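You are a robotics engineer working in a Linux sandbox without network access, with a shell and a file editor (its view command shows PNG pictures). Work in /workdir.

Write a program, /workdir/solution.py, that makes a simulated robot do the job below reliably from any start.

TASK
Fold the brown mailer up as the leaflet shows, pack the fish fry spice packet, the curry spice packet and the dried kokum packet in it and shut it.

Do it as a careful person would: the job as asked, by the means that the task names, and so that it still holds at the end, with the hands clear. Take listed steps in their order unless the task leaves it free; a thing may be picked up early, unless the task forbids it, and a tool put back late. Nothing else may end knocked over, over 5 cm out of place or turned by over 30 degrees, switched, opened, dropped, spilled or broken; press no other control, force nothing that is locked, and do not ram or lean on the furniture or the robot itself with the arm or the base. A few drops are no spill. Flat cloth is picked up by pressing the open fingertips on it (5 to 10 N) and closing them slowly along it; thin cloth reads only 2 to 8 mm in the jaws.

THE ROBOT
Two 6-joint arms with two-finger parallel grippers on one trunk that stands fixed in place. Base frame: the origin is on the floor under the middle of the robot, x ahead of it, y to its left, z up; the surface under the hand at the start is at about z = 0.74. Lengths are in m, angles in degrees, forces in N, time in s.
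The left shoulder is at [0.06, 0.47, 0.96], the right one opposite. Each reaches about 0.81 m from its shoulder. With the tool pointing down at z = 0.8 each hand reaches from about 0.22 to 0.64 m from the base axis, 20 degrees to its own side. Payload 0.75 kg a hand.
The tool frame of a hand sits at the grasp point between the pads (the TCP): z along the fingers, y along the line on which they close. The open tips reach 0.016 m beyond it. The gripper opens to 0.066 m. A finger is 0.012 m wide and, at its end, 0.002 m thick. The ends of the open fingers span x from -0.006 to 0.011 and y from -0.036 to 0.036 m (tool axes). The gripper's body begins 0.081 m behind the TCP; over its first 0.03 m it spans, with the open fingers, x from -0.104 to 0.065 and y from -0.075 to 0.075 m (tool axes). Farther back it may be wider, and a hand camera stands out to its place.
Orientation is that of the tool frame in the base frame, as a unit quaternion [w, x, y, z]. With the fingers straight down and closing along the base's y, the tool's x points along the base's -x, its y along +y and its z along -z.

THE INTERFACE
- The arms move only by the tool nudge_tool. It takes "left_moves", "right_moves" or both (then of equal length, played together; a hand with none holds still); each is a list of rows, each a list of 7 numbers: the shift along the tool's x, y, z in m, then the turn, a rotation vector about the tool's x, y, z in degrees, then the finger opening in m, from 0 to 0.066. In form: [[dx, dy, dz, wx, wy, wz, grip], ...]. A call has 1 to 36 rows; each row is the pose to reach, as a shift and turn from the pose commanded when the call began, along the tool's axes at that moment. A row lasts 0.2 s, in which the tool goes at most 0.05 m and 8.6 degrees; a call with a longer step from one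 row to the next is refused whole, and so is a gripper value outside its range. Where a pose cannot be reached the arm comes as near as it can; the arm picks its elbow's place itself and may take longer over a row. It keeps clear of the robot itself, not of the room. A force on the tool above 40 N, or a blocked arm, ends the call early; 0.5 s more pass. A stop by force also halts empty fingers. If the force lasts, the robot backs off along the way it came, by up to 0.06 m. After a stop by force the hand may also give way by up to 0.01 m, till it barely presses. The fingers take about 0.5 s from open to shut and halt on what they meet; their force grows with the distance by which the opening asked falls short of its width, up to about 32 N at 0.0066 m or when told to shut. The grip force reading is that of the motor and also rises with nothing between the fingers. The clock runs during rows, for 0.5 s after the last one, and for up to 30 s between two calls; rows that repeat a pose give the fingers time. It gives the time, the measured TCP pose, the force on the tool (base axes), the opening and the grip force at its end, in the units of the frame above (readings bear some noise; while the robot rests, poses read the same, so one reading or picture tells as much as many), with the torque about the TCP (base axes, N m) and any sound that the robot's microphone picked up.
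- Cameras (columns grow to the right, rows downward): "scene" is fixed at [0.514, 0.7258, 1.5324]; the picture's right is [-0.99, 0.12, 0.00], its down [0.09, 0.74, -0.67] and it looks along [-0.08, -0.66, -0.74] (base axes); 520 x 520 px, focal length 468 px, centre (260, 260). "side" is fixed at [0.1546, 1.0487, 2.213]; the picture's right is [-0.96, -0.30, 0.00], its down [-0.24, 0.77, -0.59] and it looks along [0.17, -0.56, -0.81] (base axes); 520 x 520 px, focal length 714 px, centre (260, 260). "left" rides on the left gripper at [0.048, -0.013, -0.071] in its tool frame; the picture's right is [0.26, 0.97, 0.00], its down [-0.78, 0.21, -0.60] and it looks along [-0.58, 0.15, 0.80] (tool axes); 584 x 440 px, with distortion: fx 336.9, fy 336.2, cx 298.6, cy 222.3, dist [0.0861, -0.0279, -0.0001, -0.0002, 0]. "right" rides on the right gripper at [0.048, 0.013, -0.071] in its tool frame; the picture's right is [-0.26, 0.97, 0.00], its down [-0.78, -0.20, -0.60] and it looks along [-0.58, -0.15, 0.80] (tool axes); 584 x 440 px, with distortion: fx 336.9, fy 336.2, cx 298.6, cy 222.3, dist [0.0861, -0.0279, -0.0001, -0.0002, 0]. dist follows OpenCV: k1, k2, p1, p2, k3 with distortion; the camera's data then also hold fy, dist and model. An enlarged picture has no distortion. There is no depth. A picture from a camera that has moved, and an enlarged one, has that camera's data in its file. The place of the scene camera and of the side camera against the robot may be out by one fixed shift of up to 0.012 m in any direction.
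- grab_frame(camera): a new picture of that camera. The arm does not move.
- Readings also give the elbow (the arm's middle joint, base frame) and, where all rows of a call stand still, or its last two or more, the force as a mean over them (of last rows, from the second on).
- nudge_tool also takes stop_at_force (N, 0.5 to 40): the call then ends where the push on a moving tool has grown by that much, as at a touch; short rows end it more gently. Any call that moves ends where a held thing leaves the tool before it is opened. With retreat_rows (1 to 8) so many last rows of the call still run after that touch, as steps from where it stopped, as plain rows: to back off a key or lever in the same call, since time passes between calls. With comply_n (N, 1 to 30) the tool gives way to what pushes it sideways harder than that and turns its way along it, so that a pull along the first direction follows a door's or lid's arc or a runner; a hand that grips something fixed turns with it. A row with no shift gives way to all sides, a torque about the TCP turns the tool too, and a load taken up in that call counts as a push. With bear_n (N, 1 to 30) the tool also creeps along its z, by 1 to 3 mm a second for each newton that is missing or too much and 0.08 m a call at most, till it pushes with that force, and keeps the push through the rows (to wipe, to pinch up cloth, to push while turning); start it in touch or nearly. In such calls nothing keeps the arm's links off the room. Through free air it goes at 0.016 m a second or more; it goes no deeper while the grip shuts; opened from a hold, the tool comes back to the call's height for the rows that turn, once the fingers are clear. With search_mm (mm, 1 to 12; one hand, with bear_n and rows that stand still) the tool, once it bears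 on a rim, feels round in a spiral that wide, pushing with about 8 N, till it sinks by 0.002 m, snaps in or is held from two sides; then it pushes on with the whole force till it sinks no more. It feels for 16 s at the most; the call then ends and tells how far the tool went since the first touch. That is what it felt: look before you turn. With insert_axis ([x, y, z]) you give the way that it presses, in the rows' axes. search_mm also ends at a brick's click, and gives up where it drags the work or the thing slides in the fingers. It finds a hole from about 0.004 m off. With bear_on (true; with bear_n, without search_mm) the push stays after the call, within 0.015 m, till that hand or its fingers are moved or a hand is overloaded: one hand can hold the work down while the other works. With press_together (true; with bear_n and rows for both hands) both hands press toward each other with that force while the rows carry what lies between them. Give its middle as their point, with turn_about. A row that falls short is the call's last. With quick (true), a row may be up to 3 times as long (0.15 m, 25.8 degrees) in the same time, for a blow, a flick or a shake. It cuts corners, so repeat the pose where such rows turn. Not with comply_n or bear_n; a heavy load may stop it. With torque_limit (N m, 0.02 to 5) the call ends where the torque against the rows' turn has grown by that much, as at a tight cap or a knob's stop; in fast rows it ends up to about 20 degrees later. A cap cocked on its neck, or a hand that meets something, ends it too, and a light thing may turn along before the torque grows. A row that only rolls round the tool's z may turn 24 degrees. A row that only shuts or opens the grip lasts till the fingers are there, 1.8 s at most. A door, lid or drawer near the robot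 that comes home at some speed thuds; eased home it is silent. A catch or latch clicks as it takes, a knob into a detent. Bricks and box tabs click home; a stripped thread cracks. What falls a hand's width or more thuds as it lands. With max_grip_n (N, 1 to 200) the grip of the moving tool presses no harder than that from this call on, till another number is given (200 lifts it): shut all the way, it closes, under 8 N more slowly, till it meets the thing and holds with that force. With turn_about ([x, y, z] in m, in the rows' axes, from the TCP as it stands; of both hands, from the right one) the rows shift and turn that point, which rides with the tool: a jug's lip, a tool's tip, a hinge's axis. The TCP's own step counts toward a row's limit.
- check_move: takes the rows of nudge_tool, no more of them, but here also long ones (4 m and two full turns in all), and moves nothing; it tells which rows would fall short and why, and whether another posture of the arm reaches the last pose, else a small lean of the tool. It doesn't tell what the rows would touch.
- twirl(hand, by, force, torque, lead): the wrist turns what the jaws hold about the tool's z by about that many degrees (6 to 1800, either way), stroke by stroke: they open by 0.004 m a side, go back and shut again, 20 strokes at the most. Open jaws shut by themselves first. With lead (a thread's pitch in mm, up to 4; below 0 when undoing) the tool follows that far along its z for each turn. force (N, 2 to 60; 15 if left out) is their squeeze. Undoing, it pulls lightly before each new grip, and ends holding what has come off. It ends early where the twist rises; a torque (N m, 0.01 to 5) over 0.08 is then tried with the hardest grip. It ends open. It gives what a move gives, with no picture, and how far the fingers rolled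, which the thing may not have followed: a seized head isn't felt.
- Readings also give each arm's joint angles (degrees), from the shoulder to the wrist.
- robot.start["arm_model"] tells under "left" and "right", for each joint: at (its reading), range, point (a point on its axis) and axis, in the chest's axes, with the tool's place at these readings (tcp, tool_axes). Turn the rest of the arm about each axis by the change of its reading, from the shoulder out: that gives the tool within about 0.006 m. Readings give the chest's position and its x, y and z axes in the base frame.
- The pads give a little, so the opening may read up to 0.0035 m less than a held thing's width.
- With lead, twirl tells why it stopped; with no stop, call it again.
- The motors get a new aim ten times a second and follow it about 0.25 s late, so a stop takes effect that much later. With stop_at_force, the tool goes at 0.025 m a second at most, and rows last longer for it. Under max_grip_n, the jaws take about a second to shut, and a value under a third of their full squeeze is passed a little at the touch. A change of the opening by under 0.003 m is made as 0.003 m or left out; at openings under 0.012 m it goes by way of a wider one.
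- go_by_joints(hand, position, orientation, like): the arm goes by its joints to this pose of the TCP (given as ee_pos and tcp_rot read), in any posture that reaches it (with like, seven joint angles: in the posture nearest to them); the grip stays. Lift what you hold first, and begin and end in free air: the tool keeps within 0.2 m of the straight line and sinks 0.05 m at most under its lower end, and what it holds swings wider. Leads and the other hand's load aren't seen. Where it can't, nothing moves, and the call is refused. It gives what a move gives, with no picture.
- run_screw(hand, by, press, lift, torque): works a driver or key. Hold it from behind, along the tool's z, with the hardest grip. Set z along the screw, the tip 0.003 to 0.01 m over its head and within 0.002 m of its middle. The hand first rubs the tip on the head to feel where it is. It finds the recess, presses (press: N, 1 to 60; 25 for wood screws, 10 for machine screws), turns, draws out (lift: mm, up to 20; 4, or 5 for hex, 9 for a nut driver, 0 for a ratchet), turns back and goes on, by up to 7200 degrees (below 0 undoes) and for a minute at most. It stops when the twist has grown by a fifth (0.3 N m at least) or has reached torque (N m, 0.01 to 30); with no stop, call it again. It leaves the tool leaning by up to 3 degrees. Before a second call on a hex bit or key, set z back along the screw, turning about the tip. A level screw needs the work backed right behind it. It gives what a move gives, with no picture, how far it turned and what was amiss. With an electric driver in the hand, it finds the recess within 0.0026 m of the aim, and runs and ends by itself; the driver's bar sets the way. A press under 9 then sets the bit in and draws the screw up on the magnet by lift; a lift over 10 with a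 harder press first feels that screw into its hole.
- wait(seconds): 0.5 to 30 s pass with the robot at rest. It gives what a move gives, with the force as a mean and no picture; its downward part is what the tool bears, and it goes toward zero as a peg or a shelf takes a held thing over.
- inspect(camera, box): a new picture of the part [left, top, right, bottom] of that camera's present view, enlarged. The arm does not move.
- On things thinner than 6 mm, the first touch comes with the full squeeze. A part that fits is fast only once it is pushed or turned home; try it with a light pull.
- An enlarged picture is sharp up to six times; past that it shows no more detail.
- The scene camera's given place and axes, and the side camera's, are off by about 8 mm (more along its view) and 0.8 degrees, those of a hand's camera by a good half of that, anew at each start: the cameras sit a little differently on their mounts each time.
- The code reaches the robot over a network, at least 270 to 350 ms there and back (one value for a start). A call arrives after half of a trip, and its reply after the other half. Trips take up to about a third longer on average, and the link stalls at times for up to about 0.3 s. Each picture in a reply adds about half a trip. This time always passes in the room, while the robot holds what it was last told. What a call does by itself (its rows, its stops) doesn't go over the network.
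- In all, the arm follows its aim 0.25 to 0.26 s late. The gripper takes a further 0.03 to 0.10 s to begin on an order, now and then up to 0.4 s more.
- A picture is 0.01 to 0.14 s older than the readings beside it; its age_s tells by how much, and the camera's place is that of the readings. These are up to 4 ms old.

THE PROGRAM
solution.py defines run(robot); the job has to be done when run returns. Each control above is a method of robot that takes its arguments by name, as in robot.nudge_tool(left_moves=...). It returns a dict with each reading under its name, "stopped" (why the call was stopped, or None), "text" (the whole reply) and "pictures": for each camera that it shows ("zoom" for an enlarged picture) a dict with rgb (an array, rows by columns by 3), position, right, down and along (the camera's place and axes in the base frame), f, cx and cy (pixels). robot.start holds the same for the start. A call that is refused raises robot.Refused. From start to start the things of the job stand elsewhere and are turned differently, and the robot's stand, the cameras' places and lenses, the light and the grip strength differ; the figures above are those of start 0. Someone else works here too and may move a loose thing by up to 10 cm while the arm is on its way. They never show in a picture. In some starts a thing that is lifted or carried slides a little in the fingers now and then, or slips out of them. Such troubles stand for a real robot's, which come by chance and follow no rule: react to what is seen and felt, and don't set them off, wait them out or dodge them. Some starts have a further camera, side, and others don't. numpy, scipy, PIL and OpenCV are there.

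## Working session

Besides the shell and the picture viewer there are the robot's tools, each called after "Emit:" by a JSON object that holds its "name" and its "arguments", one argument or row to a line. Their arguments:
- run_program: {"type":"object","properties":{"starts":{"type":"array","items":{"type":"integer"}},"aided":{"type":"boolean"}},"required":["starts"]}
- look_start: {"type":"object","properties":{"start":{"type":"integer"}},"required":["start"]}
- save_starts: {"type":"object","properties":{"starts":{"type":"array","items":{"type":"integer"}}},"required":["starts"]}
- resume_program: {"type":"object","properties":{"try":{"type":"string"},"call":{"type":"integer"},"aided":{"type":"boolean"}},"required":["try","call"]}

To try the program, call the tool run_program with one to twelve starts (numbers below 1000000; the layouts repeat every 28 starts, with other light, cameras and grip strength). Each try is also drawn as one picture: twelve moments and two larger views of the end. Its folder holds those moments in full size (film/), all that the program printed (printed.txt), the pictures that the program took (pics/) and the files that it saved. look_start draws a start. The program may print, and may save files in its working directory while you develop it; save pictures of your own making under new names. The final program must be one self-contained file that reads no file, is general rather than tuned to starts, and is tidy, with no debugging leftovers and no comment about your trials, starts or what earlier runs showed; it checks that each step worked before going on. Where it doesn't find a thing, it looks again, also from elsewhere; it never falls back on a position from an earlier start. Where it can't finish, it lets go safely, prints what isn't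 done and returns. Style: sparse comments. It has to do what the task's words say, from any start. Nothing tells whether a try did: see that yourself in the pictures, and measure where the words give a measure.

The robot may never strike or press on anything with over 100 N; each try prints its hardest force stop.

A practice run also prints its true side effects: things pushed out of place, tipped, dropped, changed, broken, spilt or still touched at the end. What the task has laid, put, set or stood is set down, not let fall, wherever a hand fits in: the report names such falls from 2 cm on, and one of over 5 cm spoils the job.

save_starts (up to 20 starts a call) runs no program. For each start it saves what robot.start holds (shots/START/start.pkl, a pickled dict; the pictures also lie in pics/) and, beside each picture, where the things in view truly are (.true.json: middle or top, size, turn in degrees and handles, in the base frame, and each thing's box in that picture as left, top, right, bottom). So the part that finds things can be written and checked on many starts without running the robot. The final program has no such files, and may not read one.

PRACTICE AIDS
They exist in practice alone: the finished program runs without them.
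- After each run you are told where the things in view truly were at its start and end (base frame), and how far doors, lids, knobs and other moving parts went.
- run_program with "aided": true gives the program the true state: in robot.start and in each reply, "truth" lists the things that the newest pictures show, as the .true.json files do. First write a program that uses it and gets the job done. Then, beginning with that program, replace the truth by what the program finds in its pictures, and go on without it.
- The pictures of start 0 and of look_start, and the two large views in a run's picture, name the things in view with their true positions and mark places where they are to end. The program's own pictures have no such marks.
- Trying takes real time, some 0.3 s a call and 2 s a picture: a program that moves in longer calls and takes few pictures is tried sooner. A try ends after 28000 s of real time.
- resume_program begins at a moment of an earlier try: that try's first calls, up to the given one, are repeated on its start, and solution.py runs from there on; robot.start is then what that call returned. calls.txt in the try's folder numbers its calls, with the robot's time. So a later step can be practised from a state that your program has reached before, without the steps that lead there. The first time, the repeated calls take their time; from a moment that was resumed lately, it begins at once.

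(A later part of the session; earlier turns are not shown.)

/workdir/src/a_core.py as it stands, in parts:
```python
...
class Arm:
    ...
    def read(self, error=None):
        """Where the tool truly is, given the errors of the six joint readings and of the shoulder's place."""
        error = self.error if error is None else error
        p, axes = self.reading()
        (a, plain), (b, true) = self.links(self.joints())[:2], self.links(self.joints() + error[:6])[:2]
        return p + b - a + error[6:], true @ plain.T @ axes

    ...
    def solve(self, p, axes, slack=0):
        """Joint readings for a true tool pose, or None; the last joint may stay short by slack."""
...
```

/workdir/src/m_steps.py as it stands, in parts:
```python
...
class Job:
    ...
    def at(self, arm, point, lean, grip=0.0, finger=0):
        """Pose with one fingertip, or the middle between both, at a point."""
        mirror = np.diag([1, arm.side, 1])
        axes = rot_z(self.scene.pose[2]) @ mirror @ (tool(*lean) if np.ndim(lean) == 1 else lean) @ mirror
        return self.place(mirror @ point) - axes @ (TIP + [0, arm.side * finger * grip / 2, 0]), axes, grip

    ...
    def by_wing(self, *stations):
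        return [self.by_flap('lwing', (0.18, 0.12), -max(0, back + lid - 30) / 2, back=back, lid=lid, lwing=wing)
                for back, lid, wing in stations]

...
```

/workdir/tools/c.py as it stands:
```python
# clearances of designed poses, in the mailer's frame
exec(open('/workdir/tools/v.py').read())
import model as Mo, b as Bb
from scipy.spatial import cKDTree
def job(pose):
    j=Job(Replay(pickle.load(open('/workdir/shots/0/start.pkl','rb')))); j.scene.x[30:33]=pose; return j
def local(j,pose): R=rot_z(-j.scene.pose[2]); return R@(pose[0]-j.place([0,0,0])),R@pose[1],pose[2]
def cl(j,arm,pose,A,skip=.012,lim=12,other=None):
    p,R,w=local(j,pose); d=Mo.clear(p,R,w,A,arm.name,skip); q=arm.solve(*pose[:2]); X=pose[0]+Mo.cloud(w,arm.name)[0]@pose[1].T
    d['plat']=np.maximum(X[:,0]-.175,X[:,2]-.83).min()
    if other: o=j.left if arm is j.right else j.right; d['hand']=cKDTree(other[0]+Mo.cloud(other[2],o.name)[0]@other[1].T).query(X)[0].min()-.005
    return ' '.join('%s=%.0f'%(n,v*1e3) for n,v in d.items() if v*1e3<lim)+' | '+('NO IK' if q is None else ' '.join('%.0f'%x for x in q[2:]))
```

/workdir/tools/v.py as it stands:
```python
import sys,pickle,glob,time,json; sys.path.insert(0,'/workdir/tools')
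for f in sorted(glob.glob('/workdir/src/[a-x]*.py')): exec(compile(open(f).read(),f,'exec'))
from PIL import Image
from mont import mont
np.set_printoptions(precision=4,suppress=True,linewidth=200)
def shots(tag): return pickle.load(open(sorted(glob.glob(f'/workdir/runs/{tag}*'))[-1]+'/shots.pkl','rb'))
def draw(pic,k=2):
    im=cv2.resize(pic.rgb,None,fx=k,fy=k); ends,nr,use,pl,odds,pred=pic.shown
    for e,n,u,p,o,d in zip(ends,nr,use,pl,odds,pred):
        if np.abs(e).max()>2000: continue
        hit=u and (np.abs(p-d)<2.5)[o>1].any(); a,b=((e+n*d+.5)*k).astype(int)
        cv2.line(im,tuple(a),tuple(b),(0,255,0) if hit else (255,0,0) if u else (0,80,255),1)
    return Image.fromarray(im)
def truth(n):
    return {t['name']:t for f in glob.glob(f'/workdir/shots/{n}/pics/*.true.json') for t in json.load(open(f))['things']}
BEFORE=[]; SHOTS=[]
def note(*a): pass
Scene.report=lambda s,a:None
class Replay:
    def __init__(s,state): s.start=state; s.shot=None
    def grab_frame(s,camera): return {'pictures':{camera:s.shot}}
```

Emit:
{"name": "run_program", "arguments": {
  "starts": [0,5,11,25],
  "aided": true
}}

```text
start 0: the program ran to its end; ended at 141 s after 81 calls; force stops 1, the hardest at 41 N; side effects: none; picture: runs/067_start0/film.png
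truly, at the start (base frame, m): brown mailer middle [0.381, 0.212, 0.741], turned -76.0 degrees; fish fry spice packet middle [0.361, -0.252, 0.752], turned -93.0 degrees; brown mailer inside top [0.385, 0.213, 0.743], turned -76.0 degrees; curry spice packet middle [0.455, -0.262, 0.752], turned -100.0 degrees; dried kokum packet middle [0.55, -0.271, 0.752], turned -94.0 degrees; brown mailer right front ear middle [0.327, 0.072, 0.741], turned to -0.0 degrees (shut 90.0, open 0.0); brown mailer right outer wall middle [0.416, 0.076, 0.741], turned to -0.0 degrees (shut 90.0, open 0.0); brown mailer front wall middle [0.296, 0.19, 0.741], turned to -0.0 degrees (shut 90.0, open 0.0); brown mailer right wall top middle [0.425, 0.038, 0.741], turned to 0.0 degrees (shut 90.0, open 0.0); brown mailer right inner wall middle [0.435, 0.0, 0.741], turned to 0.0 degrees (shut 90.0, open 0.0); brown mailer right back ear middle [0.495, 0.114, 0.741], turned to 0.0 degrees (shut 90.0, open 0.0); brown mailer back wall middle [0.466, 0.234, 0.741], turned to -0.0 degrees (shut 90.0, open 0.0); brown mailer left front ear middle [0.267, 0.309, 0.741], turned to -0.0 degrees (shut 90.0, open 0.0); brown mailer left outer wall middle [0.346, 0.347, 0.741], turned to -0.0 degrees (shut 90.0, open 0.0); brown mailer right lid wing middle [0.578, 0.14, 0.741], turned to 0.0 degrees (shut 90.0, open 0.0); brown mailer lid middle [0.55, 0.255, 0.741], turned to -0.0 degrees (shut 90.0, open 0.0)
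truly, at the end (base frame, m): brown mailer middle [0.331, 0.257, 0.741], turned -70.0 degrees; fish fry spice packet middle [0.361, -0.252, 0.752], turned -93.0 degrees; brown mailer inside top [0.335, 0.259, 0.743], turned -70.0 degrees; curry spice packet middle [0.455, -0.262, 0.752], turned -100.0 degrees; dried kokum packet middle [0.55, -0.271, 0.752], turned -94.0 degrees; brown mailer left lid wing middle [0.413, 0.414, 0.833], turned to 2.3 degrees (shut 90.0, open 0.0); brown mailer left back ear middle [0.356, 0.397, 0.77], turned to -0.2 degrees (shut 90.0, open 0.0); brown mailer left outer wall middle [0.283, 0.389, 0.742], turned to 0.0 degrees (shut 90.0, open 0.0); brown mailer left wall top middle [0.269, 0.426, 0.742], turned to -0.0 degrees (shut 90.0, open 0.0); brown mailer lid middle [0.455, 0.302, 0.833], turned to -16.1 degrees (shut 90.0, open 0.0); brown mailer left front ear middle [0.208, 0.343, 0.742], turned to 0.2 degrees (shut 90.0, open 0.0); brown mailer left inner wall middle [0.256, 0.463, 0.742], turned to 0.1 degrees (shut 90.0, open 0.0); brown mailer back wall middle [0.399, 0.282, 0.772], turned to 55.4 degrees (shut 90.0, open 0.0); brown mailer tuck flap middle [0.515, 0.324, 0.886], turned to 0.0 degrees (shut 90.0, open 0.0); brown mailer front wall middle [0.248, 0.227, 0.742], turned to 0.1 degrees (shut 90.0, open 0.0); narrow parcel tray middle [0.455, -0.262, 0.745], turned -96.0 degrees
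truly, parts that move: brown mailer right front ear turns from 90 (shut) to 0 (open) degrees: -0 at the start, -0 to 0.5 on the way, 0.5 at the end; brown mailer right outer wall turns from 90 (shut) to 0 (open) degrees: -0 at the start, -0 to 0.1 on the way, 0 at the end; brown mailer front wall turns from 90 (shut) to 0 (open) degrees: -0 at the start, -0 to 0.1 on the way, 0.1 at the end; brown mailer right wall top turns from 90 (shut) to 0 (open) degrees: 0 at the start, -0.1 to 0 on the way, -0.1 at the end; brown mailer right inner wall turns from 90 (shut) to 0 (open) degrees: 0 at the start, 0 to 0.1 on the way, 0.1 at the end; brown mailer right back ear turns from 90 (shut) to 0 (open) degrees: 0 at the start, -0.1 to 0.2 on the way, -0.1 at the end; brown mailer back wall turns from 90 (shut) to 0 (open) degrees: -0 at the start, -0 to 113.9 on the way, 55.4 at the end; brown mailer left front ear turns from 90 (shut) to 0 (open) degrees: -0 at the start, -0 to 0.2 on the way, 0.2 at the end
TROUBLE a move was cut short
TROUBLE the mailer is out of reach
TROUBLE the mailer is out of reach
FAILED Trouble('the mailer is out of reach')

start 5: the program ran to its end; ended at 945 s after 491 calls; force stops 0; side effects: none; picture: runs/067_start5/film.png
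truly, at the start (base frame, m): brown mailer middle [0.388, 0.196, 0.741], turned -65.0 degrees; fish fry spice packet middle [0.463, -0.199, 0.752], turned -135.0 degrees; brown mailer inside top [0.391, 0.198, 0.743], turned -65.0 degrees; curry spice packet middle [0.526, -0.27, 0.752], turned -142.0 degrees; dried kokum packet middle [0.589, -0.34, 0.752], turned -136.0 degrees; brown mailer front wall middle [0.308, 0.159, 0.741], turned to -0.0 degrees (shut 90.0, open 0.0); brown mailer right front ear middle [0.362, 0.048, 0.741], turned to -0.0 degrees (shut 90.0, open 0.0); brown mailer right outer wall middle [0.447, 0.07, 0.741], turned to -0.0 degrees (shut 90.0, open 0.0); brown mailer right wall top middle [0.465, 0.033, 0.741], turned to 0.0 degrees (shut 90.0, open 0.0); brown mailer left front ear middle [0.257, 0.27, 0.741], turned to -0.0 degrees (shut 90.0, open 0.0); brown mailer back wall middle [0.467, 0.234, 0.741], turned to -0.0 degrees (shut 90.0, open 0.0); brown mailer right back ear middle [0.518, 0.122, 0.741], turned to 0.0 degrees (shut 90.0, open 0.0); brown mailer right inner wall middle [0.481, -0.002, 0.741], turned to 0.0 degrees (shut 90.0, open 0.0); brown mailer left outer wall middle [0.328, 0.323, 0.741], turned to -0.0 degrees (shut 90.0, open 0.0); brown mailer left back ear middle [0.413, 0.344, 0.741], turned to 0.0 degrees (shut 90.0, open 0.0); brown mailer left wall top middle [0.311, 0.359, 0.741], turned to 0.0 degrees (shut 90.0, open 0.0)
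truly, at the end (base frame, m): brown mailer middle [0.321, 0.121, 0.741], turned -101.0 degrees; fish fry spice packet middle [0.326, 0.12, 0.751], turned -97.0 degrees; brown mailer inside top [0.324, 0.12, 0.743], turned -101.0 degrees; dried kokum packet middle [0.322, 0.117, 0.783], turned -99.0 degrees; brown mailer left wall top middle [0.34, 0.219, 0.814], turned to 93.3 degrees (shut 90.0, open 0.0); brown mailer left front ear middle [0.311, 0.224, 0.777], turned to 89.5 degrees (shut 90.0, open 0.0); brown mailer left outer wall middle [0.34, 0.222, 0.778], turned to 89.6 degrees (shut 90.0, open 0.0); brown mailer left lid wing middle [0.341, 0.211, 0.786], turned to 89.2 degrees (shut 90.0, open 0.0); brown mailer left inner wall middle [0.339, 0.215, 0.779], turned to 86.1 degrees (shut 90.0, open 0.0); brown mailer left back ear middle [0.367, 0.213, 0.776], turned to 89.5 degrees (shut 90.0, open 0.0); brown mailer right wall top middle [0.301, 0.022, 0.814], turned to 92.9 degrees (shut 90.0, open 0.0); brown mailer lid middle [0.321, 0.12, 0.812], turned to 91.5 degrees (shut 90.0, open 0.0); brown mailer right outer wall middle [0.301, 0.019, 0.778], turned to 89.6 degrees (shut 90.0, open 0.0); brown mailer right back ear middle [0.329, 0.017, 0.776], turned to 89.5 degrees (shut 90.0, open 0.0); brown mailer front wall middle [0.27, 0.13, 0.778], turned to 89.3 degrees (shut 90.0, open 0.0); brown mailer tuck flap middle [0.273, 0.13, 0.777], turned to 88.2 degrees (shut 90.0, open 0.0)
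truly, parts that move: brown mailer front wall turns from 90 (shut) to 0 (open) degrees: -0 at the start, -0 to 106.1 on the way, 89.3 at the end; brown mailer right front ear turns from 90 (shut) to 0 (open) degrees: -0 at the start, -0.4 to 172 on the way, 89.5 at the end; brown mailer right outer wall turns from 90 (shut) to 0 (open) degrees: -0 at the start, -0 to 90.3 on the way, 89.6 at the end; brown mailer right wall top turns from 90 (shut) to 0 (open) degrees: 0 at the start, -0.2 to 98.9 on the way, 92.9 at the end; brown mailer left front ear turns from 90 (shut) to 0 (open) degrees: -0 at the start, -0 to 172 on the way, 89.5 at the end; brown mailer back wall turns from 90 (shut) to 0 (open) degrees: -0 at the start, -0 to 150 on the way, 91 at the end; brown mailer right back ear turns from 90 (shut) to 0 (open) degrees: 0 at the start, -36.5 to 172 on the way, 89.5 at the end; brown mailer right inner wall turns from 90 (shut) to 0 (open) degrees: 0 at the start, 0 to 110.6 on the way, 86 at the end
TROUBLE a flap stays flat on the table
TROUBLE an ear on the left does not fold in

start 11: the program ran to its end; ended at 145 s after 81 calls; force stops 1, the hardest at 41 N; side effects: none; picture: runs/067_start11/film.png
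truly, at the start (base frame, m): brown mailer middle [0.342, 0.041, 0.741], turned -94.0 degrees; fish fry spice packet middle [0.364, -0.317, 0.752], turned -81.0 degrees; brown mailer inside top [0.346, 0.041, 0.743], turned -94.0 degrees; curry spice packet middle [0.459, -0.307, 0.752], turned -88.0 degrees; dried kokum packet middle [0.553, -0.296, 0.752], turned -82.0 degrees; narrow parcel tray middle [0.459, -0.307, 0.745], turned -84.0 degrees; brown mailer right inner wall middle [0.325, -0.177, 0.741], turned to 0.0 degrees (shut 90.0, open 0.0); brown mailer right wall top middle [0.328, -0.138, 0.741], turned to 0.0 degrees (shut 90.0, open 0.0); brown mailer front wall middle [0.254, 0.048, 0.741], turned to -0.0 degrees (shut 90.0, open 0.0); brown mailer right front ear middle [0.246, -0.075, 0.741], turned to -0.0 degrees (shut 90.0, open 0.0); brown mailer right outer wall middle [0.331, -0.099, 0.741], turned to -0.0 degrees (shut 90.0, open 0.0); brown mailer back wall middle [0.43, 0.034, 0.741], turned to -0.0 degrees (shut 90.0, open 0.0); brown mailer left front ear middle [0.265, 0.17, 0.741], turned to -0.0 degrees (shut 90.0, open 0.0); brown mailer right back ear middle [0.419, -0.088, 0.741], turned to 0.0 degrees (shut 90.0, open 0.0); brown mailer left outer wall middle [0.353, 0.18, 0.741], turned to -0.0 degrees (shut 90.0, open 0.0); brown mailer left back ear middle [0.438, 0.157, 0.741], turned to 0.0 degrees (shut 90.0, open 0.0)
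truly, at the end (base frame, m): brown mailer middle [0.34, 0.256, 0.741], turned -70.0 degrees; fish fry spice packet middle [0.364, -0.317, 0.752], turned -81.0 degrees; brown mailer inside top [0.344, 0.258, 0.743], turned -70.0 degrees; curry spice packet middle [0.459, -0.307, 0.752], turned -88.0 degrees; dried kokum packet middle [0.553, -0.296, 0.752], turned -82.0 degrees; brown mailer left lid wing middle [0.421, 0.412, 0.835], turned to 3.1 degrees (shut 90.0, open 0.0); brown mailer left back ear middle [0.366, 0.396, 0.771], turned to -1.2 degrees (shut 90.0, open 0.0); brown mailer left outer wall middle [0.293, 0.388, 0.742], turned to 0.0 degrees (shut 90.0, open 0.0); brown mailer left wall top middle [0.28, 0.426, 0.742], turned to -0.1 degrees (shut 90.0, open 0.0); brown mailer left front ear middle [0.217, 0.343, 0.742], turned to 0.1 degrees (shut 90.0, open 0.0); brown mailer left inner wall middle [0.266, 0.462, 0.742], turned to 0.1 degrees (shut 90.0, open 0.0); brown mailer lid middle [0.463, 0.3, 0.834], turned to -17.6 degrees (shut 90.0, open 0.0); brown mailer back wall middle [0.408, 0.281, 0.772], turned to 56.7 degrees (shut 90.0, open 0.0); brown mailer tuck flap middle [0.523, 0.322, 0.886], turned to 0.1 degrees (shut 90.0, open 0.0); brown mailer front wall middle [0.258, 0.227, 0.742], turned to 0.6 degrees (shut 90.0, open 0.0); narrow parcel tray middle [0.459, -0.307, 0.745], turned -84.0 degrees
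truly, parts that move: brown mailer right inner wall turns from 90 (shut) to 0 (open) degrees: 0 at the start, 0 to 0.2 on the way, 0.1 at the end; brown mailer right wall top turns from 90 (shut) to 0 (open) degrees: 0 at the start, -0.2 to 0 on the way, -0.1 at the end; brown mailer front wall turns from 90 (shut) to 0 (open) degrees: -0 at the start, -0 to 0.8 on the way, 0.6 at the end; brown mailer right front ear turns from 90 (shut) to 0 (open) degrees: -0 at the start, -0 to 1 on the way, 1 at the end; brown mailer right outer wall turns from 90 (shut) to 0 (open) degrees: -0 at the start, -0 to 0.3 on the way, 0.1 at the end; brown mailer back wall turns from 90 (shut) to 0 (open) degrees: -0 at the start, -0 to 115.7 on the way, 56.7 at the end; brown mailer left front ear turns from 90 (shut) to 0 (open) degrees: -0 at the start, -0 to 0.1 on the way, 0.1 at the end; brown mailer right back ear turns from 90 (shut) to 0 (open) degrees: 0 at the start, -1.2 to 0.3 on the way, -1.2 at the end
TROUBLE a move was cut short
TROUBLE the mailer is out of reach
TROUBLE the mailer is out of reach
FAILED Trouble('the mailer is out of reach')

start 25: the program ran to its end; ended at 435 s after 225 calls; force stops 2, the hardest at 46 N; side effects: spice mailer front is still touched; spice mailer left side is still touched; spice mailer left inner is still touched; picture: runs/067_start25/film.png
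truly, at the start (base frame, m): brown mailer middle [0.376, 0.14, 0.741], turned -62.0 degrees; fish fry spice packet middle [0.651, -0.174, 0.752], turned 126.0 degrees; brown mailer inside top [0.379, 0.142, 0.743], turned -62.0 degrees; curry spice packet middle [0.571, -0.226, 0.752], turned 119.0 degrees; dried kokum packet middle [0.492, -0.278, 0.752], turned 125.0 degrees; brown mailer front wall middle [0.298, 0.099, 0.741], turned to -0.0 degrees (shut 90.0, open 0.0); brown mailer right front ear middle [0.357, -0.009, 0.741], turned to -0.0 degrees (shut 90.0, open 0.0); brown mailer right outer wall middle [0.442, 0.017, 0.741], turned to -0.0 degrees (shut 90.0, open 0.0); brown mailer right wall top middle [0.46, -0.019, 0.741], turned to 0.0 degrees (shut 90.0, open 0.0); brown mailer back wall middle [0.453, 0.182, 0.741], turned to -0.0 degrees (shut 90.0, open 0.0); brown mailer right back ear middle [0.51, 0.072, 0.741], turned to 0.0 degrees (shut 90.0, open 0.0); brown mailer left front ear middle [0.242, 0.208, 0.741], turned to -0.0 degrees (shut 90.0, open 0.0); brown mailer right inner wall middle [0.479, -0.053, 0.741], turned to 0.0 degrees (shut 90.0, open 0.0); brown mailer left outer wall middle [0.31, 0.264, 0.741], turned to -0.0 degrees (shut 90.0, open 0.0); brown mailer left back ear middle [0.394, 0.289, 0.741], turned to 0.0 degrees (shut 90.0, open 0.0); brown mailer left wall top middle [0.291, 0.299, 0.741], turned to 0.0 degrees (shut 90.0, open 0.0)
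truly, at the end (base frame, m): brown mailer middle [0.427, 0.223, 0.742], turned -110.0 degrees; fish fry spice packet middle [0.651, -0.174, 0.752], turned 126.0 degrees; brown mailer inside top [0.431, 0.221, 0.743], turned -110.0 degrees; curry spice packet middle [0.571, -0.226, 0.752], turned 119.0 degrees; dried kokum packet middle [0.492, -0.278, 0.752], turned 125.0 degrees; brown mailer left inner wall middle [0.452, 0.288, 0.806], turned to 107.6 degrees (shut 90.0, open 0.0); brown mailer left wall top middle [0.463, 0.319, 0.818], turned to 7.1 degrees (shut 90.0, open 0.0); brown mailer left front ear middle [0.432, 0.322, 0.777], turned to 102.8 degrees (shut 90.0, open 0.0); brown mailer left outer wall middle [0.463, 0.319, 0.778], turned to 90.4 degrees (shut 90.0, open 0.0); brown mailer right front ear middle [0.332, 0.127, 0.776], turned to -9.9 degrees (shut 90.0, open 0.0); brown mailer left back ear middle [0.494, 0.301, 0.78], turned to 98.9 degrees (shut 90.0, open 0.0); brown mailer front wall middle [0.379, 0.241, 0.778], turned to 89.1 degrees (shut 90.0, open 0.0); brown mailer right outer wall middle [0.379, 0.091, 0.742], turned to 0.0 degrees (shut 90.0, open 0.0); brown mailer back wall middle [0.482, 0.202, 0.778], turned to 79.6 degrees (shut 90.0, open 0.0); brown mailer left lid wing middle [0.562, 0.299, 0.847], turned to -3.2 degrees (shut 90.0, open 0.0); brown mailer right back ear middle [0.446, 0.086, 0.775], turned to -17.6 degrees (shut 90.0, open 0.0)
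truly, parts that move: brown mailer front wall turns from 90 (shut) to 0 (open) degrees: -0 at the start, -0 to 136.7 on the way, 89.1 at the end; brown mailer right front ear turns from 90 (shut) to 0 (open) degrees: -0 at the start, -26.2 to 0.2 on the way, -9.9 at the end; brown mailer right outer wall turns from 90 (shut) to 0 (open) degrees: -0 at the start, -0 to 2.4 on the way, 0 at the end; brown mailer right wall top turns from 90 (shut) to 0 (open) degrees: 0 at the start, -0.2 to 1.3 on the way, 0.7 at the end; brown mailer back wall turns from 90 (shut) to 0 (open) degrees: -0 at the start, -0 to 149.7 on the way, 79.6 at the end; brown mailer right back ear turns from 90 (shut) to 0 (open) degrees: 0 at the start, -36.4 to 0 on the way, -17.6 at the end; brown mailer left front ear turns from 90 (shut) to 0 (open) degrees: -0 at the start, -3.8 to 172 on the way, 102.8 at the end; brown mailer right inner wall turns from 90 (shut) to 0 (open) degrees: 0 at the start, 0 to 0.2 on the way, 0 at the end
TROUBLE an ear on the left does not fold in
TROUBLE a move was cut short
TROUBLE a move was cut short
FAILED Trouble('a move was cut short')
```

```bash
cd /workdir; for d in runs/067*; do stat -c '%y %n' $d/solution.py $d/notes.txt | cut -c12-19,36-; done; ./nt 067_start0 | tail -22 | cut -c1-200; ./lg 1 067_start0 | grep -v '^##' | sed -n '44,58p' | cut -c1-170
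```

```text
10:04:20 runs/067_start0/solution.py
10:07:44 runs/067_start0/notes.txt
10:04:22 runs/067_start11/solution.py
10:07:51 runs/067_start11/notes.txt
10:04:21 runs/067_start25/solution.py
10:16:14 runs/067_start25/notes.txt
10:04:22 runs/067_start5/solution.py
10:31:12 runs/067_start5/notes.txt
32 look l 44/48/m29/m32 1 1 -.6 lwing=22(23)
37 look l 50 1 2 -.8 lwing=23(23)
hold off [1. -1. 3.]
40 pinched 1.8 | 336 243 -1 0/0 lwing=45
41 farthest w 2.0 | 332 245 0 2/0 back=90 lwing=10
47 look l 122/130/131/m104/m116/m116 1 2 .3 back=40(39) lwing=3?
54 look l 120/m108 1 2 .2 back=37
58 look l 125 1 1 .3 back=38(37)
hold off [-. -2. 4.]
61 pinched 1.8 | 380 254 -1 -4/0 back=38 lwing=23
TROUBLE a move was cut short [('back_wall', 1014), ('set_back', 1000), ('lead', 973), ('go', 195), ('go', 282), ('play', 277)]
63 111s >> trouble1
jump left True [1. 2. 3.]
jump right True [2. -1. 4.]
73 look l -41/-35/-34/-38/m-4/m102/m106/m104 0 1 -.1 back=55(55) lid=-16(-16) tuck=-3(0)
73 128s >> back_wall1
TROUBLE the mailer is out of reach [('back_wall', 1014), ('set_back', 996), ('bring', 903), ('slide', 877)]
74 128s >> trouble2
80 look l 4/58/100/100/m-22/m-19/m74/m75 2 1 -.1 back=56(55) lid=-16(-16) lbe=-4(-0)
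80 138s >> back_wall2
TROUBLE the mailer is out of reach [('back_wall', 1014), ('set_back', 996), ('bring', 903), ('slide', 877)]
FAILED Trouble('the mailer is out of reach') [('back_wall', 1014), ('set_back', 996), ('bring', 903), ('slide', 877)]
44 77s l [470 448 883] [1 2 1] F [0 0 -3] w35.8 | 335 244 -1 0/0 back=41 lwing=20
LEAN right 3.0 43.0 [.33 .19 .75]
LEAN right 2.0 41.0 [.33 .19 .75]
45 79s r [320 188 863] [-1 1 3] F [0 1 -1] w0.0 | 333 238 -1 0/0 back=39 lwing=20
46 81s l [290 412 935] [-2 -1 -1] F [2 1 0] w65.9 | 333 238 -1 0/0 back=39
48 85s l [334 465 850] [1 0 1] F [-2 0 0] w0.0 | 333 238 -1 0/0 lwing=20
48 85s r [336 21 849] [2 0 0] F [2 4 -2] w0.0 | 333 238 -1 0/0 lwing=20
49 86s l [333 464 768] [-1 0 1] F [1 0 2] w0.0 | 333 238 -1 0/0 
49 86s r [336 21 770] [2 -1 1] F [1 1 1] w0.0 | 333 238 -1 0/0 
50 88s l [329 464 759] [-5 0 -1] F [-3 0 14] w0.0 | 333 238 0 0/0 
50 88s r [334 18 761] [0 -4 0] F [-2 -3 12] w0.0 | 333 238 0 0/0 
51 92s l [424 476 759] [2 1 0] F [-5 0 6] w0.0 | 378 255 0 -4/0 lwing=20
51 92s r [373 31 761] [5 -3 0] F [-4 -4 9] w0.0 | 378 255 0 -4/0 lwing=20
52 94s l [424 476 859] [0 0 0] F [0 -1 -2] w0.0 | 380 254 -1 -4/0 lwing=20
52 94s r [373 31 862] [-1 0 1] F [1 1 -3] w0.0 | 380 254 -1 -4/0 lwing=20
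```

```bash
cd /workdir; ./nt 067_start11 | tail -14 | cut -c1-200; ./nt 067_start25 | sed -n '/front_wall/,$p' | sed -E 's/ (lid|tuck|[lr]wing|rbe)=[^ ]*//g' | cut -c1-170
```

```text
hold off [1. -1. 5.]
61 pinched 2.0 | 383 252 -1 -2/0 back=37 lwing=22
TROUBLE a move was cut short [('back_wall', 1014), ('set_back', 1000), ('lead', 973), ('go', 195), ('go', 282), ('play', 277)]
63 115s >> trouble1
jump left True [1. 3. 5.]
jump right True [2. 2. 10.]
73 look l -57/-38/-31/-45/m-23/m32/m91/m89 -1 2 -.3 back=56(57) lid=-17(-18) lwing=-3(3)?
73 132s >> back_wall1
TROUBLE the mailer is out of reach [('back_wall', 1014), ('set_back', 996), ('bring', 903), ('slide', 877)]
74 132s >> trouble2
80 look l -10/75/77/76/m-106/m-93/m-39/m-52 2 1 -.2 back=56(57) lid=-16(-18) tuck=-3(0) lbe=-4(-1) lwing=-4(3)?
80 142s >> back_wall2
TROUBLE the mailer is out of reach [('back_wall', 1014), ('set_back', 996), ('bring', 903), ('slide', 877)]
FAILED Trouble('the mailer is out of reach') [('back_wall', 1014), ('set_back', 996), ('bring', 903), ('slide', 877)]
78 147s >> front_wall
83 look l 157 1 4 .4 back=81(79) lbe=-21?
hold off [-2. -1. 5.]
88 pried -7.3/-.2 4.0/.1 29.1/42.8 | 370 247 -1 -1/0 back=78 lfe=62
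91 look l 121/125 2 5 .0 back=81(78) lfe=30(29) lbe=-21
94 pinched 1.8 | 370 247 -1 -1/0 back=78 lfe=50
95 farthest w 6.5 | 375 247 2 -3/2 back=78 front=40 lbe=-19 lfe=46 rout=2
100 look l 144/162 -0 5 .9 front=19(19) back=79(78) lfe=30(29) lbe=-22
104 look l 179 -0 5 .9 front=19(18) back=79(78) lfe=30(29) lbe=-23
hold off [. -4. 5.]
108 front held | 408 241 3 -13/2 back=78 front=110 lfe=24 lout=-8 rout=2
111 look l -85/-83/-44/-43/m95/m159/m163/m156 2 6 1.1 front=63(64) back=81(78) lfe=-0(23) lbe=-23
115 look l 173 2 6 1.0 front=63(63) back=80(77) lfe=-1(23) lbe=-24(-19)
hold off [-6. -. 5.]
119 front held | 420 236 -1 -17/0 back=77 front=137 lbe=-19 lfe=-4 rfe=-26
122 look l 67/78/123/126/m77/m82/m122/m123 2 6 .5 front=79(80) back=80(77) lfe=6(7) lbe=-22 rfe=-12(-11)
125 244s >> hold_front
127 look l 191 0 7 .1 front=81 back=78 lfe=9(7) lbe=-18 rfe=-11(-11)
130 front pinched 2.3 | 419 236 0 -17/0 back=76 front=89 lfe=7 rfe=-11
132 look l 171/m157 1 6 .8 front=89(89) back=77(76) lfe=8(7) lbe=-17 rfe=-10(-11)
132 252s >> left_ears
135 flap pinched 3.1 | 418 234 -1 -17/0 back=90 front=90 lbe=172 lfe=7 rfe=-11
136 flap free | 418 234 -1 -17/0 back=83 front=90 lbe=95 lfe=7 rfe=-11
138 look l 137/142/154 1 7 .6 front=90(90) back=84(83) lfe=8(7) lbe=94(95) rfe=-11(-11)
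141 flap pinched 3.6 | 418 234 0 -17/0 back=87 front=90 lbe=172 lfe=7 rfe=-11
142 flap free | 418 234 -1 -17/0 back=83 front=90 lbe=99 lfe=7 rfe=-11
145 flap pinched 3.1 | 420 232 0 -18/0 back=81 front=90 lbe=99 lfe=172 rfe=-11
146 flap free | 420 232 0 -18/0 back=81 front=90 lbe=99 lfe=94 rfe=-11
148 look l 153/160/163 1 6 .2 front=90(90) back=82(81) lfe=94(94) lbe=97 rfe=-11(-11)
151 flap pinched 3.4 | 421 230 0 -19/0 back=80 front=90 lbe=99 lfe=172 rfe=-11
152 flap free | 421 230 0 -19/0 back=80 front=90 lbe=99 lfe=99 rfe=-11
154 look l 151/148/156 1 7 .4 front=90(90) back=82(80) lfe=98(99) lbe=97(99) rfe=-10(-11)
157 flap pinched 3.4 | 423 229 0 -20/0 back=80 front=90 lbe=99 lfe=172 rfe=-11
158 flap free | 423 229 0 -20/0 back=80 front=90 lbe=99 lfe=101 rfe=-10
160 look l 145/147/153 1 6 .6 front=90(90) back=81(80) lfe=102(101) lbe=97(99) rfe=-10(-10)
TROUBLE an ear on the left does not fold in [('left_ears', 1127), ('fold_ears', 1124)]
161 314s >> trouble1
169 look l 142/137/142 2 6 .4 front=82(80) back=80(78) lfe=101(101) lbe=98(99) rfe=-10?
169 331s >> back_wall1
169 331s >> front_wall1
170 331s >> hold_front1
172 look l 182 1 6 .3 front=81(80) back=79(78) lfe=103(101) lbe=98(99) rfe=-9(-10)
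175 front pinched 2.3 | 421 230 0 -18/0 back=77 front=89 lfe=101 rfe=-10
177 look l 155 1 6 .3 front=90(90) back=78(77) lfe=103(101) lbe=97 rfe=-10(-10)
177 342s >> left_ears1
180 flap pinched 3.4 | 422 227 0 -19/0 back=76 front=90 lbe=98 lfe=172 rfe=-10
181 flap free | 422 227 0 -19/0 back=76 front=90 lbe=98 lfe=102 rfe=-10
183 look l 147/152/152 1 6 .2 front=90(90) back=78(76) lfe=37(102)? lbe=97(98) rfe=-10(-10)
186 flap pinched 3.6 | 423 226 0 -20/0 back=76 front=90 lbe=98 lfe=172 rfe=-10
187 flap free | 423 226 0 -20/0 back=76 front=90 lbe=98 lfe=103 rfe=-10
187 366s >> left_side1
189 look l 169 1 6 .5 front=90(90) back=77(76) lfe=97(103) lbe=98 rfe=-10(-10)
194 pried -6.5/-1.4 3.3/-1.5 57.4/66.1 | 423 225 0 -20/0 back=76 front=90 lbe=98 lfe=103 lin=50 lout=10 ltop=14 rfe=-10
197 look l 84/86/m33/m69 0 5 .8 front=88(90) back=76(76) lfe=100(103) lbe=97 ltop=7? lin=17(22)? rfe=-10(-10)?
TROUBLE a move was cut short [('left_side', 1215), ('roll_over', 1144), ('go', 195), ('go', 282), ('play', 277)]
201 394s >> trouble2
jump left True [1. -. 3.]
jump right True [1. -. 6.]
211 look l 103/102/120/152 1 4 .7 front=78(80) back=79(78) lfe=102(103) lbe=97(99)? lout=44(46) ltop=13(2)? lin=49(60)? rfe=-10?
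211 410s >> back_wall2
211 410s >> front_wall2
212 410s >> hold_front2
214 look l 160 1 4 .6 front=80(80) back=79(78) lfe=105(103) lbe=97(99)? lout=44(46) ltop=15(2)? lin=47(60)? rfe=-9(-10)
217 front pinched 2.3 | 424 226 0 -19/0 back=77 front=89 lfe=103 lin=60 lout=45 rfe=-10
219 look l 139 1 3 .3 front=89(89) back=77(77) lfe=106(103)? lbe=97? lout=43(45) ltop=16(1) lin=47(60)? rfe=-9(-10)
219 421s >> left_ears2
219 421s >> left_side2
221 look l 127/m112 0 4 .3 front=89(89) back=77(77) lfe=105(103)? lbe=97? lout=43 ltop=13(1) lin=51(60)? rfe=-10(-10)
TROUBLE a move was cut short [('left_side', 1215), ('roll_over', 1144), ('go', 195), ('go', 282), ('play', 277)]
FAILED Trouble('a move was cut short') [('left_side', 1215), ('roll_over', 1144), ('go', 195), ('go', 282), ('play', 277)]
```

```bash
cd /workdir; for r in 067_start0 067_start11 067_start5 066_start0; do ./lg 1 $r | grep -v '^LEAN' | grep -B1 -A2 -E 'pinched [0-9.]+ \| 3[789].*back=3' | head -5| cut -c1-230; done; python3 - <<'E'
import pickle,glob,numpy as np
for r,idx in (('067_start0',(61,62)),('067_start11',(61,62))):
    C=pickle.load(open(glob.glob(f'runs/{r}')[0]+'/log.pkl','rb'))
    for i in idx:
        c=C[i-1]
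        print(r,i,c['left_joint angles'],c['left_ee_pos'],c['left_contact_force'],c['right_contact_force'],c['stopped'],len(c['call'][1]['left_moves']))
E
cat > /tmp/t.py <<'E'
exec(open('/workdir/tools/c.py').read())
for pose in ([.38,.254,-4],[.391,.245,-6]):
  j=job(pose); arm=j.left; hold=j.at(j.right,(-0.028, 0.06, 0.003), (-62, 45, 0))
  for st in ((38,0,22),(75, -5, 15), (92, -12, 10), (112, -30, 5), (132, -48, 0), (158, -68, -10),(135, -58, -10), (110, -48, -10), (84, -35, -5)):
    p=j.by_wing(st)[0]; print(st,p[0].round(3),arm.solve(*p[:2]).round(),cl(j,arm,p,dict(back=st[0],lid=st[1],lwing=st[2]),other=hold,lim=30).split('|')[0])
E
python3 /tmp/t.py
```

```text
61 108s l [534 378 836] [-2 -1 1] F [3 2 0] w1.8 | 380 254 -1 -4/0 back=38 lwing=23
## 61 pinched 1.8 | 380 254 -1 -4/0 back=38 lwing=23
62 111s l [400 392 871] [20 4 37] F [-1 0 5] w2.0 stopped in row 14 (left hand): the force on the tool passed its limit at 41 N (the readings are from after the stop); the commanded pose is now the measured one stopped in row 14 (
## TROUBLE a move was cut short [('back_wall', 1014), ('set_back', 1000), ('lead', 973), ('go', 195), ('go', 282), ('play', 277)]
61 112s l [537 378 833] [-1 0 0] F [2 1 -1] w2.0 | 383 252 -1 -2/0 back=37 lwing=22
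## 61 pinched 2.0 | 383 252 -1 -2/0 back=37 lwing=22
62 115s l [400 388 869] [20 4 34] F [-1 1 4] w2.0 stopped in row 14 (left hand): the force on the tool passed its limit at 41 N (the readings are from after the stop); the commanded pose is now the measured one stopped in row 14 (
## TROUBLE a move was cut short [('back_wall', 1014), ('set_back', 1000), ('lead', 973), ('go', 195), ('go', 282), ('play', 277)]
69 122s l [532 380 833] [1 -1 0] F [2 -1 0] w1.9 | 379 249 -1 -3/0 back=36 lwing=21
## 69 pinched 1.9 | 379 249 -1 -3/0 back=36 lwing=21
70 130s l [373 387 842] [0 1 8] F [-4 5 18] w2.3 | 373 252 -1 0/0 back=150 lbe=-38 lid=-63 lwing=-16 rbe=-36 rwing=-19
71 134s l [373 387 842] [0 1 7] F [-4 5 20] w2.3 | 374 252 -1 0/0 back=150 lbe=-40 lid=-64 lwing=-16 rbe=-36 rwing=-19
67 116s l [553 361 835] [-2 -1 0] F [4 1 0] w1.8 | 391 245 -1 -6/0 back=38 lwing=22
## 67 pinched 1.8 | 391 245 -1 -6/0 back=38 lwing=22
68 124s l [397 381 845] [-1 3 10] F [-6 4 21] w2.7 | 384 249 -1 -2/0 back=146 lbe=-25 lid=-60 lwing=-18 rbe=-25 rwing=-17
69 128s l [397 382 844] [-2 3 9] F [-5 5 20] w2.7 | 384 249 -1 -2/0 back=147 lbe=-28 lid=-62 lwing=-18 rbe=-28 rwing=-18
067_start0 61 [-11.1, 46.6, 0.0, 90.4, 72.0, 79.8, -87.2] [0.5308, 0.3723, 0.8361] [3.4, 1.8, -0.2] [0.7, 3.2, 21.6] None 3
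067_start0 62 [-14.6, 27.9, 0.0, 114.3, 56.0, 82.6, -146.6] [0.3968, 0.3879, 0.8721] [-1.4, -0.3, 5.0] [-0.3, 0.4, 2.5] stopped in row 14 (left hand): the force on the tool passed its limit at 41 N (the readings are from after the stop); the commanded pose is now the measured one 36
067_start11 61 [-11.4, 46.6, 0.0, 91.5, 73.4, 78.0, -86.1] [0.534, 0.3745, 0.8316] [2.2, 0.9, -0.6] [2.1, 4.9, 20.8] None 3
067_start11 62 [-14.5, 27.7, 0.0, 115.8, 57.6, 80.5, -146.6] [0.3972, 0.3854, 0.8675] [-1.2, 1.1, 4.0] [-0.4, 0.9, 2.1] stopped in row 14 (left hand): the force on the tool passed its limit at 41 N (the readings are from after the stop); the commanded pose is now the measured one 36
(38, 0, 22) [0.535 0.376 0.836] [-12.  46.  91.  73.  79. -86.] lwing=-1 
(75, -5, 15) [0.471 0.381 0.875] [ -13.   33.  106.   67.   79. -117.] lwing=-1 
(92, -12, 10) [0.442 0.383 0.88 ] [ -14.   28.  111.   64.   78. -129.] lwing=-1 
(112, -30, 5) [0.419 0.385 0.874] [ -14.   28.  114.   61.   79. -134.] lwing=-1 
(132, -48, 0) [0.398 0.386 0.861] [ -14.   29.  116.   57.   80. -140.] lwing=-1 
(158, -68, -10) [0.38  0.386 0.834] [ -13.   31.  116.   52.   78. -150.] lwing=-1 
(135, -58, -10) [0.41  0.385 0.854] [ -13.   38.  103.   53.   92. -134.] lwing=-1 
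(110, -48, -10) [0.451 0.383 0.862] [ -12.   49.   88.   59.  104. -115.] lwing=-1 
(84, -35, -5) [0.491 0.382 0.858] [-12.  55.  81.  68. 105. -98.] lwing=-1 
(38, 0, 22) [0.55  0.362 0.836] [ -9.  49.  85.  72.  80. -82.] lwing=-1 
(75, -5, 15) [0.486 0.368 0.875] [ -11.   35.  101.   66.   80. -114.] lwing=-1 
(92, -12, 10) [0.458 0.371 0.88 ] [ -11.   31.  107.   63.   79. -126.] lwing=-1 
(112, -30, 5) [0.434 0.374 0.874] [ -12.   30.  109.   60.   80. -132.] lwing=-1 
(132, -48, 0) [0.414 0.376 0.861] [ -12.   31.  111.   57.   81. -138.] lwing=-1 
(158, -68, -10) [0.395 0.377 0.834] [ -11.   33.  111.   52.   80. -148.] lwing=-1 
(135, -58, -10) [0.426 0.375 0.854] [ -10.   41.   98.   53.   94. -132.] lwing=-1 
(110, -48, -10) [0.467 0.372 0.862] [ -10.   51.   82.   60.  105. -113.] lwing=-1 
(84, -35, -5) [0.506 0.369 0.858] [-10.  57.  74.  69. 106. -95.] lwing=-1 
```

```bash
cd /workdir; for r in 067_start0 067_start11; do grep -E '^6[2-7] ' runs/$r/log.txt | sed -E 's/stopped in row.*one//; s/  */ /g' | cut -c1-200; done; ./zm 067_start0 0 1; cp view/m1.png view/m2.png; ls runs/067_start0/film | head -20
```

```text
62 111s l [400 392 871] [20 4 37] F [-1 0 5] w2.0 | 372 257 -1 0/0 back=114 lid=-25 lwing=-7
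64 113s l [401 393 872] [1 1 1] F [ 2 0 -2] w22.0 | 348 258 0 12/0 back=83 lid=-16 lwing=4
65 116s l [406 429 965] [2 2 6] F [ 0 0 -2] w22.0 | 331 257 -1 20/0 back=55 lid=-16 lwing=2
66 117s r [344 188 761] [0 1 1] F [ 0 4 -3] w0.0 | 331 257 -1 20/0 back=55 lid=-16 lwing=2
67 119s r [329 165 875] [ 0 3 18] F [ 0 1 -2] w0.0 | 331 257 -1 20/0 back=55 lid=-16 lwing=2
62 115s l [400 388 869] [20 4 34] F [-1 1 4] w2.0 | 376 255 -1 2/0 back=116 lid=-27 lwing=-8
64 117s l [402 389 870] [2 0 1] F [ 2 2 -2] w21.8 | 355 254 0 12/0 back=86 lid=-18 lwing=3
65 120s l [407 427 965] [3 3 8] F [ 1 0 -2] w21.8 | 340 256 -1 20/0 back=57 lid=-18 lwing=3
66 121s r [345 188 763] [0 1 2] F [-1 -3 -1] w0.0 | 340 256 -1 20/0 back=57 lid=-18 lwing=3
67 124s r [331 166 876] [ 0 4 17] F [ 0 -1 -3] w0.0 | 340 256 -1 20/0 back=57 lid=-18 lwing=3
1
00_0s.png
01_14s.png
02_24s.png
03_36s.png
04_47s.png
05_59s.png
06_72s.png
07_85s.png
08_99s.png
09_111s.png
10_127s.png
11_141s.png
```

View /workdir/view/m2.png

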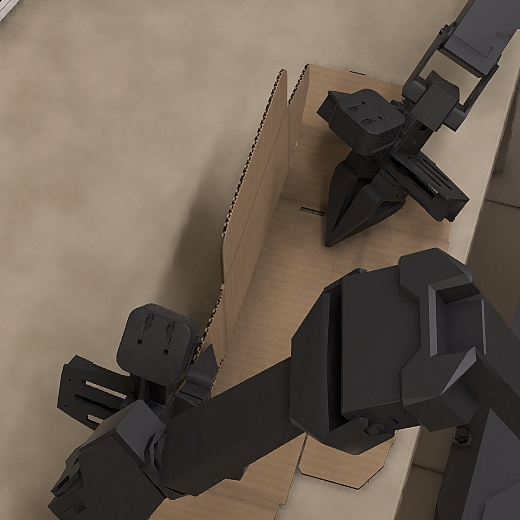

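```bash
cd /workdir; grep -E '^(13[3-6]|19[89]|20[01]|22[2-4]) ' runs/067_start25/log.txt | sed -E 's/\(the readings.*measured one//; s/  */ /g;  s/ (lid|tuck|[lr]wing|rbe|rfe)=[^ ]*//g' | cut -c1-230; grep -c LEAN runs/067_start25/log.txt;  grep LEAN runs/067_start25/log.txt | tail -5; ./nt 067_start5 | sed -n '/front_wall/,$p' | sed -E 's/ (lid|tuck|[lr]wing|rbe|rfe)=[^ ]*//g' | cut -c1-150 | sed -n '1,75p'
```

```text
133 255s l [542 394 788] [0 1 2] F [-4 0 2] w0.0 | 418 236 0 -17/0 back=76 front=89 lbe=-19
134 259s l [490 327 767] [1 5 0] F [ 4 2 -2] w28.9 | 418 235 0 -17/0 back=78 front=90 lbe=117 lfe=7
135 261s l [495 325 768] [2 6 1] F [-4 3 2] w3.1 | 418 234 -1 -17/0 back=90 front=90 lbe=172 lfe=7
136 264s l [507 389 788] [0 1 1] F [-2 0 -1] w43.9 | 418 234 -1 -17/0 back=83 front=90 lbe=95 lfe=7
198 385s l [497 487 825] [ 1 -1 1] F [-4 -1 1] w0.0 | 423 226 0 -20/0 back=76 front=90 lin=22
199 387s l [498 487 766] [ 2 -1 3] F [-2 -1 1] w0.0 | 423 226 0 -20/0 back=76 front=90 lin=22
200 394s l [439 310 818] [ 0 -18 27] F [-1 1 0] w55.1 stopped in row 29 (left hand): the force on the tool passed its limit at 45 N | 426 224 -1 -21/0 back=78 front=90 lbe=105 lfe=105 lin=106 lout=89 ltop=7
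222 426s l [494 489 825] [0 2 1] F [-3 0 0] w0.0 | 424 225 0 -19/0 back=77 front=89 lin=60 lout=45
223 427s l [495 488 765] [0 1 1] F [-3 0 2] w0.0 | 424 225 0 -19/0 back=77 front=89 lin=60 lout=45
224 434s l [440 309 819] [ 0 -18 28] F [0 1 1] w56.7 stopped in row 29 (left hand): the force on the tool passed its limit at 46 N | 427 223 0 -20/0 back=80 front=89 lbe=107 lfe=106 lin=106 lout=90 ltop=7
12
LEAN right 2.0 -33.0 [0.39 0.19 0.75]
LEAN right 3.0 -35.0 [0.39 0.19 0.75]
LEAN right 4.0 -37.0 [0.39 0.19 0.75]
LEAN right 2.0 -33.0 [0.38 0.18 0.75]
LEAN right 1.0 -32.0 [0.38 0.18 0.75]
77 143s >> front_wall
82 look l 135 1 3 .6 back=79(78) lbe=-21
hold off [-4. -1. 4.]
87 pried -8.9/1.9 .5/2.6 25.3/44.3 | 373 247 -1 0/0 back=78 lfe=62
90 look l 101/99 1 3 1.1 back=79(78) lfe=-0(28) lbe=-20
95 pried -8.8/2.1 8.4/3.3 32.0/43.4 | 373 247 -1 0/0 back=78 lfe=74
98 look l 104/100 2 3 1.2 back=80(78) lfe=-1(36) lbe=-19
103 pried -8.1/2.2 8.7/3.1 33.0/43.5 | 373 247 -1 0/0 back=78 lfe=75
106 look l 109/103 1 3 1.2 back=79(78) lfe=-0(38) lbe=-19
111 pried -8.8/2.2 8.7/3.5 32.7/43.0 | 373 247 -1 0/0 back=78 lfe=74
114 look l 109/106 1 3 1.2 back=79(78) lfe=-1(39) lbe=-20
TROUBLE a flap stays flat on the table [('front_wall', 1063), ('lift_front', 1033), ('lift_flap', 941)]
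115 210s >> trouble1
123 look l 150/146/128/103 -0 3 1.4 front=-5(1) back=78(78) lfe=-1(39) lbe=-23(-20)
123 225s >> back_wall1
123 225s >> front_wall1
128 look l 112 1 3 1.2 back=79(78) lfe=-0(39) lbe=-22
hold off [-3. . 4.]
133 pried -8.2/2.4 8.6/4.1 32.5/43.1 | 373 247 -1 0/0 back=78 lfe=75
136 look l 99/96 1 3 1.3 back=79(78) lfe=-1(40) lbe=-20
141 pried -8.3/2.4 7.9/4.0 32.6/42.7 | 373 247 -1 0/0 back=78 lfe=75
144 look l 101/105 0 3 1.2 front=3(1) back=79(78) lfe=29(41)? lbe=-20
147 pinched .0 | 381 226 -1 4/0 back=76 lfe=27
151 look l 68/70 -1 14 .9 front=5(0) back=79(75) lfe=44(41) lbe=-22
156 look l 105/m99 1 5 1.2 back=77(75) lfe=41(41) lbe=-21?
hold off [-4. 9. 4.]
159 pinched .0 | 393 200 -1 9/0 back=74 lfe=32
163 look l 76/66/m115/m107 1 6 1.2 back=75(74) lfe=41(41) lbe=-22(-20)
170 look l 137/m125 -0 4 1.3 back=72 lfe=41(40)? lbe=-23
177 look l 136 -1 3 .9 back=72 lfe=41(40)? lbe=-23(-19)
182 look l 126 1 4 .7 back=73(72) lfe=40(40) lbe=-22?
hold off [-4. -1. 4.]
185 pinched .0 | 394 225 -1 -2/0 back=73 lfe=20
189 look l 109/87/m125/m123 0 6 1.5 back=73(73) lfe=32(32) lbe=-22
194 look l 142 1 5 1.4 back=74(73) lfe=31(32) lbe=-21?
hold off [. -4. 4.]
197 pinched 1.9 | 394 225 -1 -2/0 back=73 lfe=50
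198 farthest w 6.5 | 398 226 3 -3/2 back=77 front=40 lfe=44 rout=2
203 look l 116/120 0 6 .7 front=19(18) back=77(77) lfe=36(36) lbe=-20
207 look l 136 -0 6 .6 front=19(18) back=77(76) lfe=36(36) lbe=-20
hold off [-. -2. 4.]
211 front held | 435 215 3 -15/2 back=74 front=106 lfe=32 lout=-8 rout=2
214 look l -108/-91/-65/-64/m53/m127/m124/m127 1 7 .8 front=61(61) back=76(74) lfe=-1(32) lbe=-22
217 390s >> hold_front1
219 look l 155/m137 -0 6 1.1 front=63 back=74 lfe=-0(32) lbe=-22
222 front pinched 2.7 | 437 214 -1 -13/0 back=74 front=89 lfe=32
224 look l 132/m118 1 4 1.0 front=88(87) back=73(74) lfe=-3(32) lbe=-20
224 400s >> left_ears1
227 flap pinched 3.0 | 436 211 -1 -14/0 back=90 front=88 lbe=172 lfe=32
228 flap free | 436 211 -1 -14/0 back=83 front=88 lbe=94 lfe=32
230 look l 64/94/88/m72/m86/m86 -1 4 1.3 front=88(88) back=83(83) lfe=0(32) lbe=34(94)?
233 flap pinched 3.4 | 436 210 -1 -14/0 back=88 front=88 lbe=172 lfe=32
234 flap free | 436 210 -1 -14/0 back=83 front=88 lbe=99 lfe=32
236 look l 98/104/110 -0 5 1.2 front=89(88) back=83(83) lfe=1(32) lbe=97(99)
239 flap pinched 3.4 | 435 210 -1 -13/0 back=88 front=88 lbe=172 lfe=32
240 flap free | 435 210 -1 -13/0 back=83 front=88 lbe=101 lfe=32
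242 look l 104/104/119 -0 4 .3 front=90(88) back=83(83) lfe=-5(32) lbe=98(101)
TROUBLE an ear on the left does not fold in [('left_ears', 1127), ('fold_ears', 1124)]
243 438s >> trouble2
251 look l 94/100/116/m97/m97/m108 0 5 .8 front=77(61) back=79(78) lfe=-1(32) lbe=99(101)
251 454s >> back_wall2
251 454s >> front_wall2
252 454s >> hold_front2
254 look l 138 -1 6 1.1 front=63(61) back=78(78) lfe=-2(32) lbe=98(101)
257 front pinched 3.0 | 453 202 -1 -9/0 back=77 front=85 lfe=32
259 look l 137/m138 2 4 .8 front=85(84) back=77(77) lfe=-4(32) lbe=100
259 466s >> left_ears2
262 flap pinched 3.8 | 453 201 -1 -10/0 back=88 front=86 lbe=172 lfe=32
263 flap free | 453 200 -1 -10/0 back=83 front=86 lbe=102 lfe=32
266 flap pinched 3.4 | 455 197 -1 -12/0 back=82 front=87 lbe=102 lfe=172
267 flap free | 455 197 -1 -12/0 back=82 front=87 lbe=102 lfe=93
269 look l 101/110/118/m86/m101/m109 2 3 1.5 front=87(87) back=82(82) lfe=95(93) lbe=99
272 flap pinched 4.2 | 458 194 -1 -14/0 back=80 front=87 lbe=102 lfe=172
273 flap free | 458 194 -1 -13/0 back=80 front=87 lbe=102 lfe=98
273 501s >> left_side2
```

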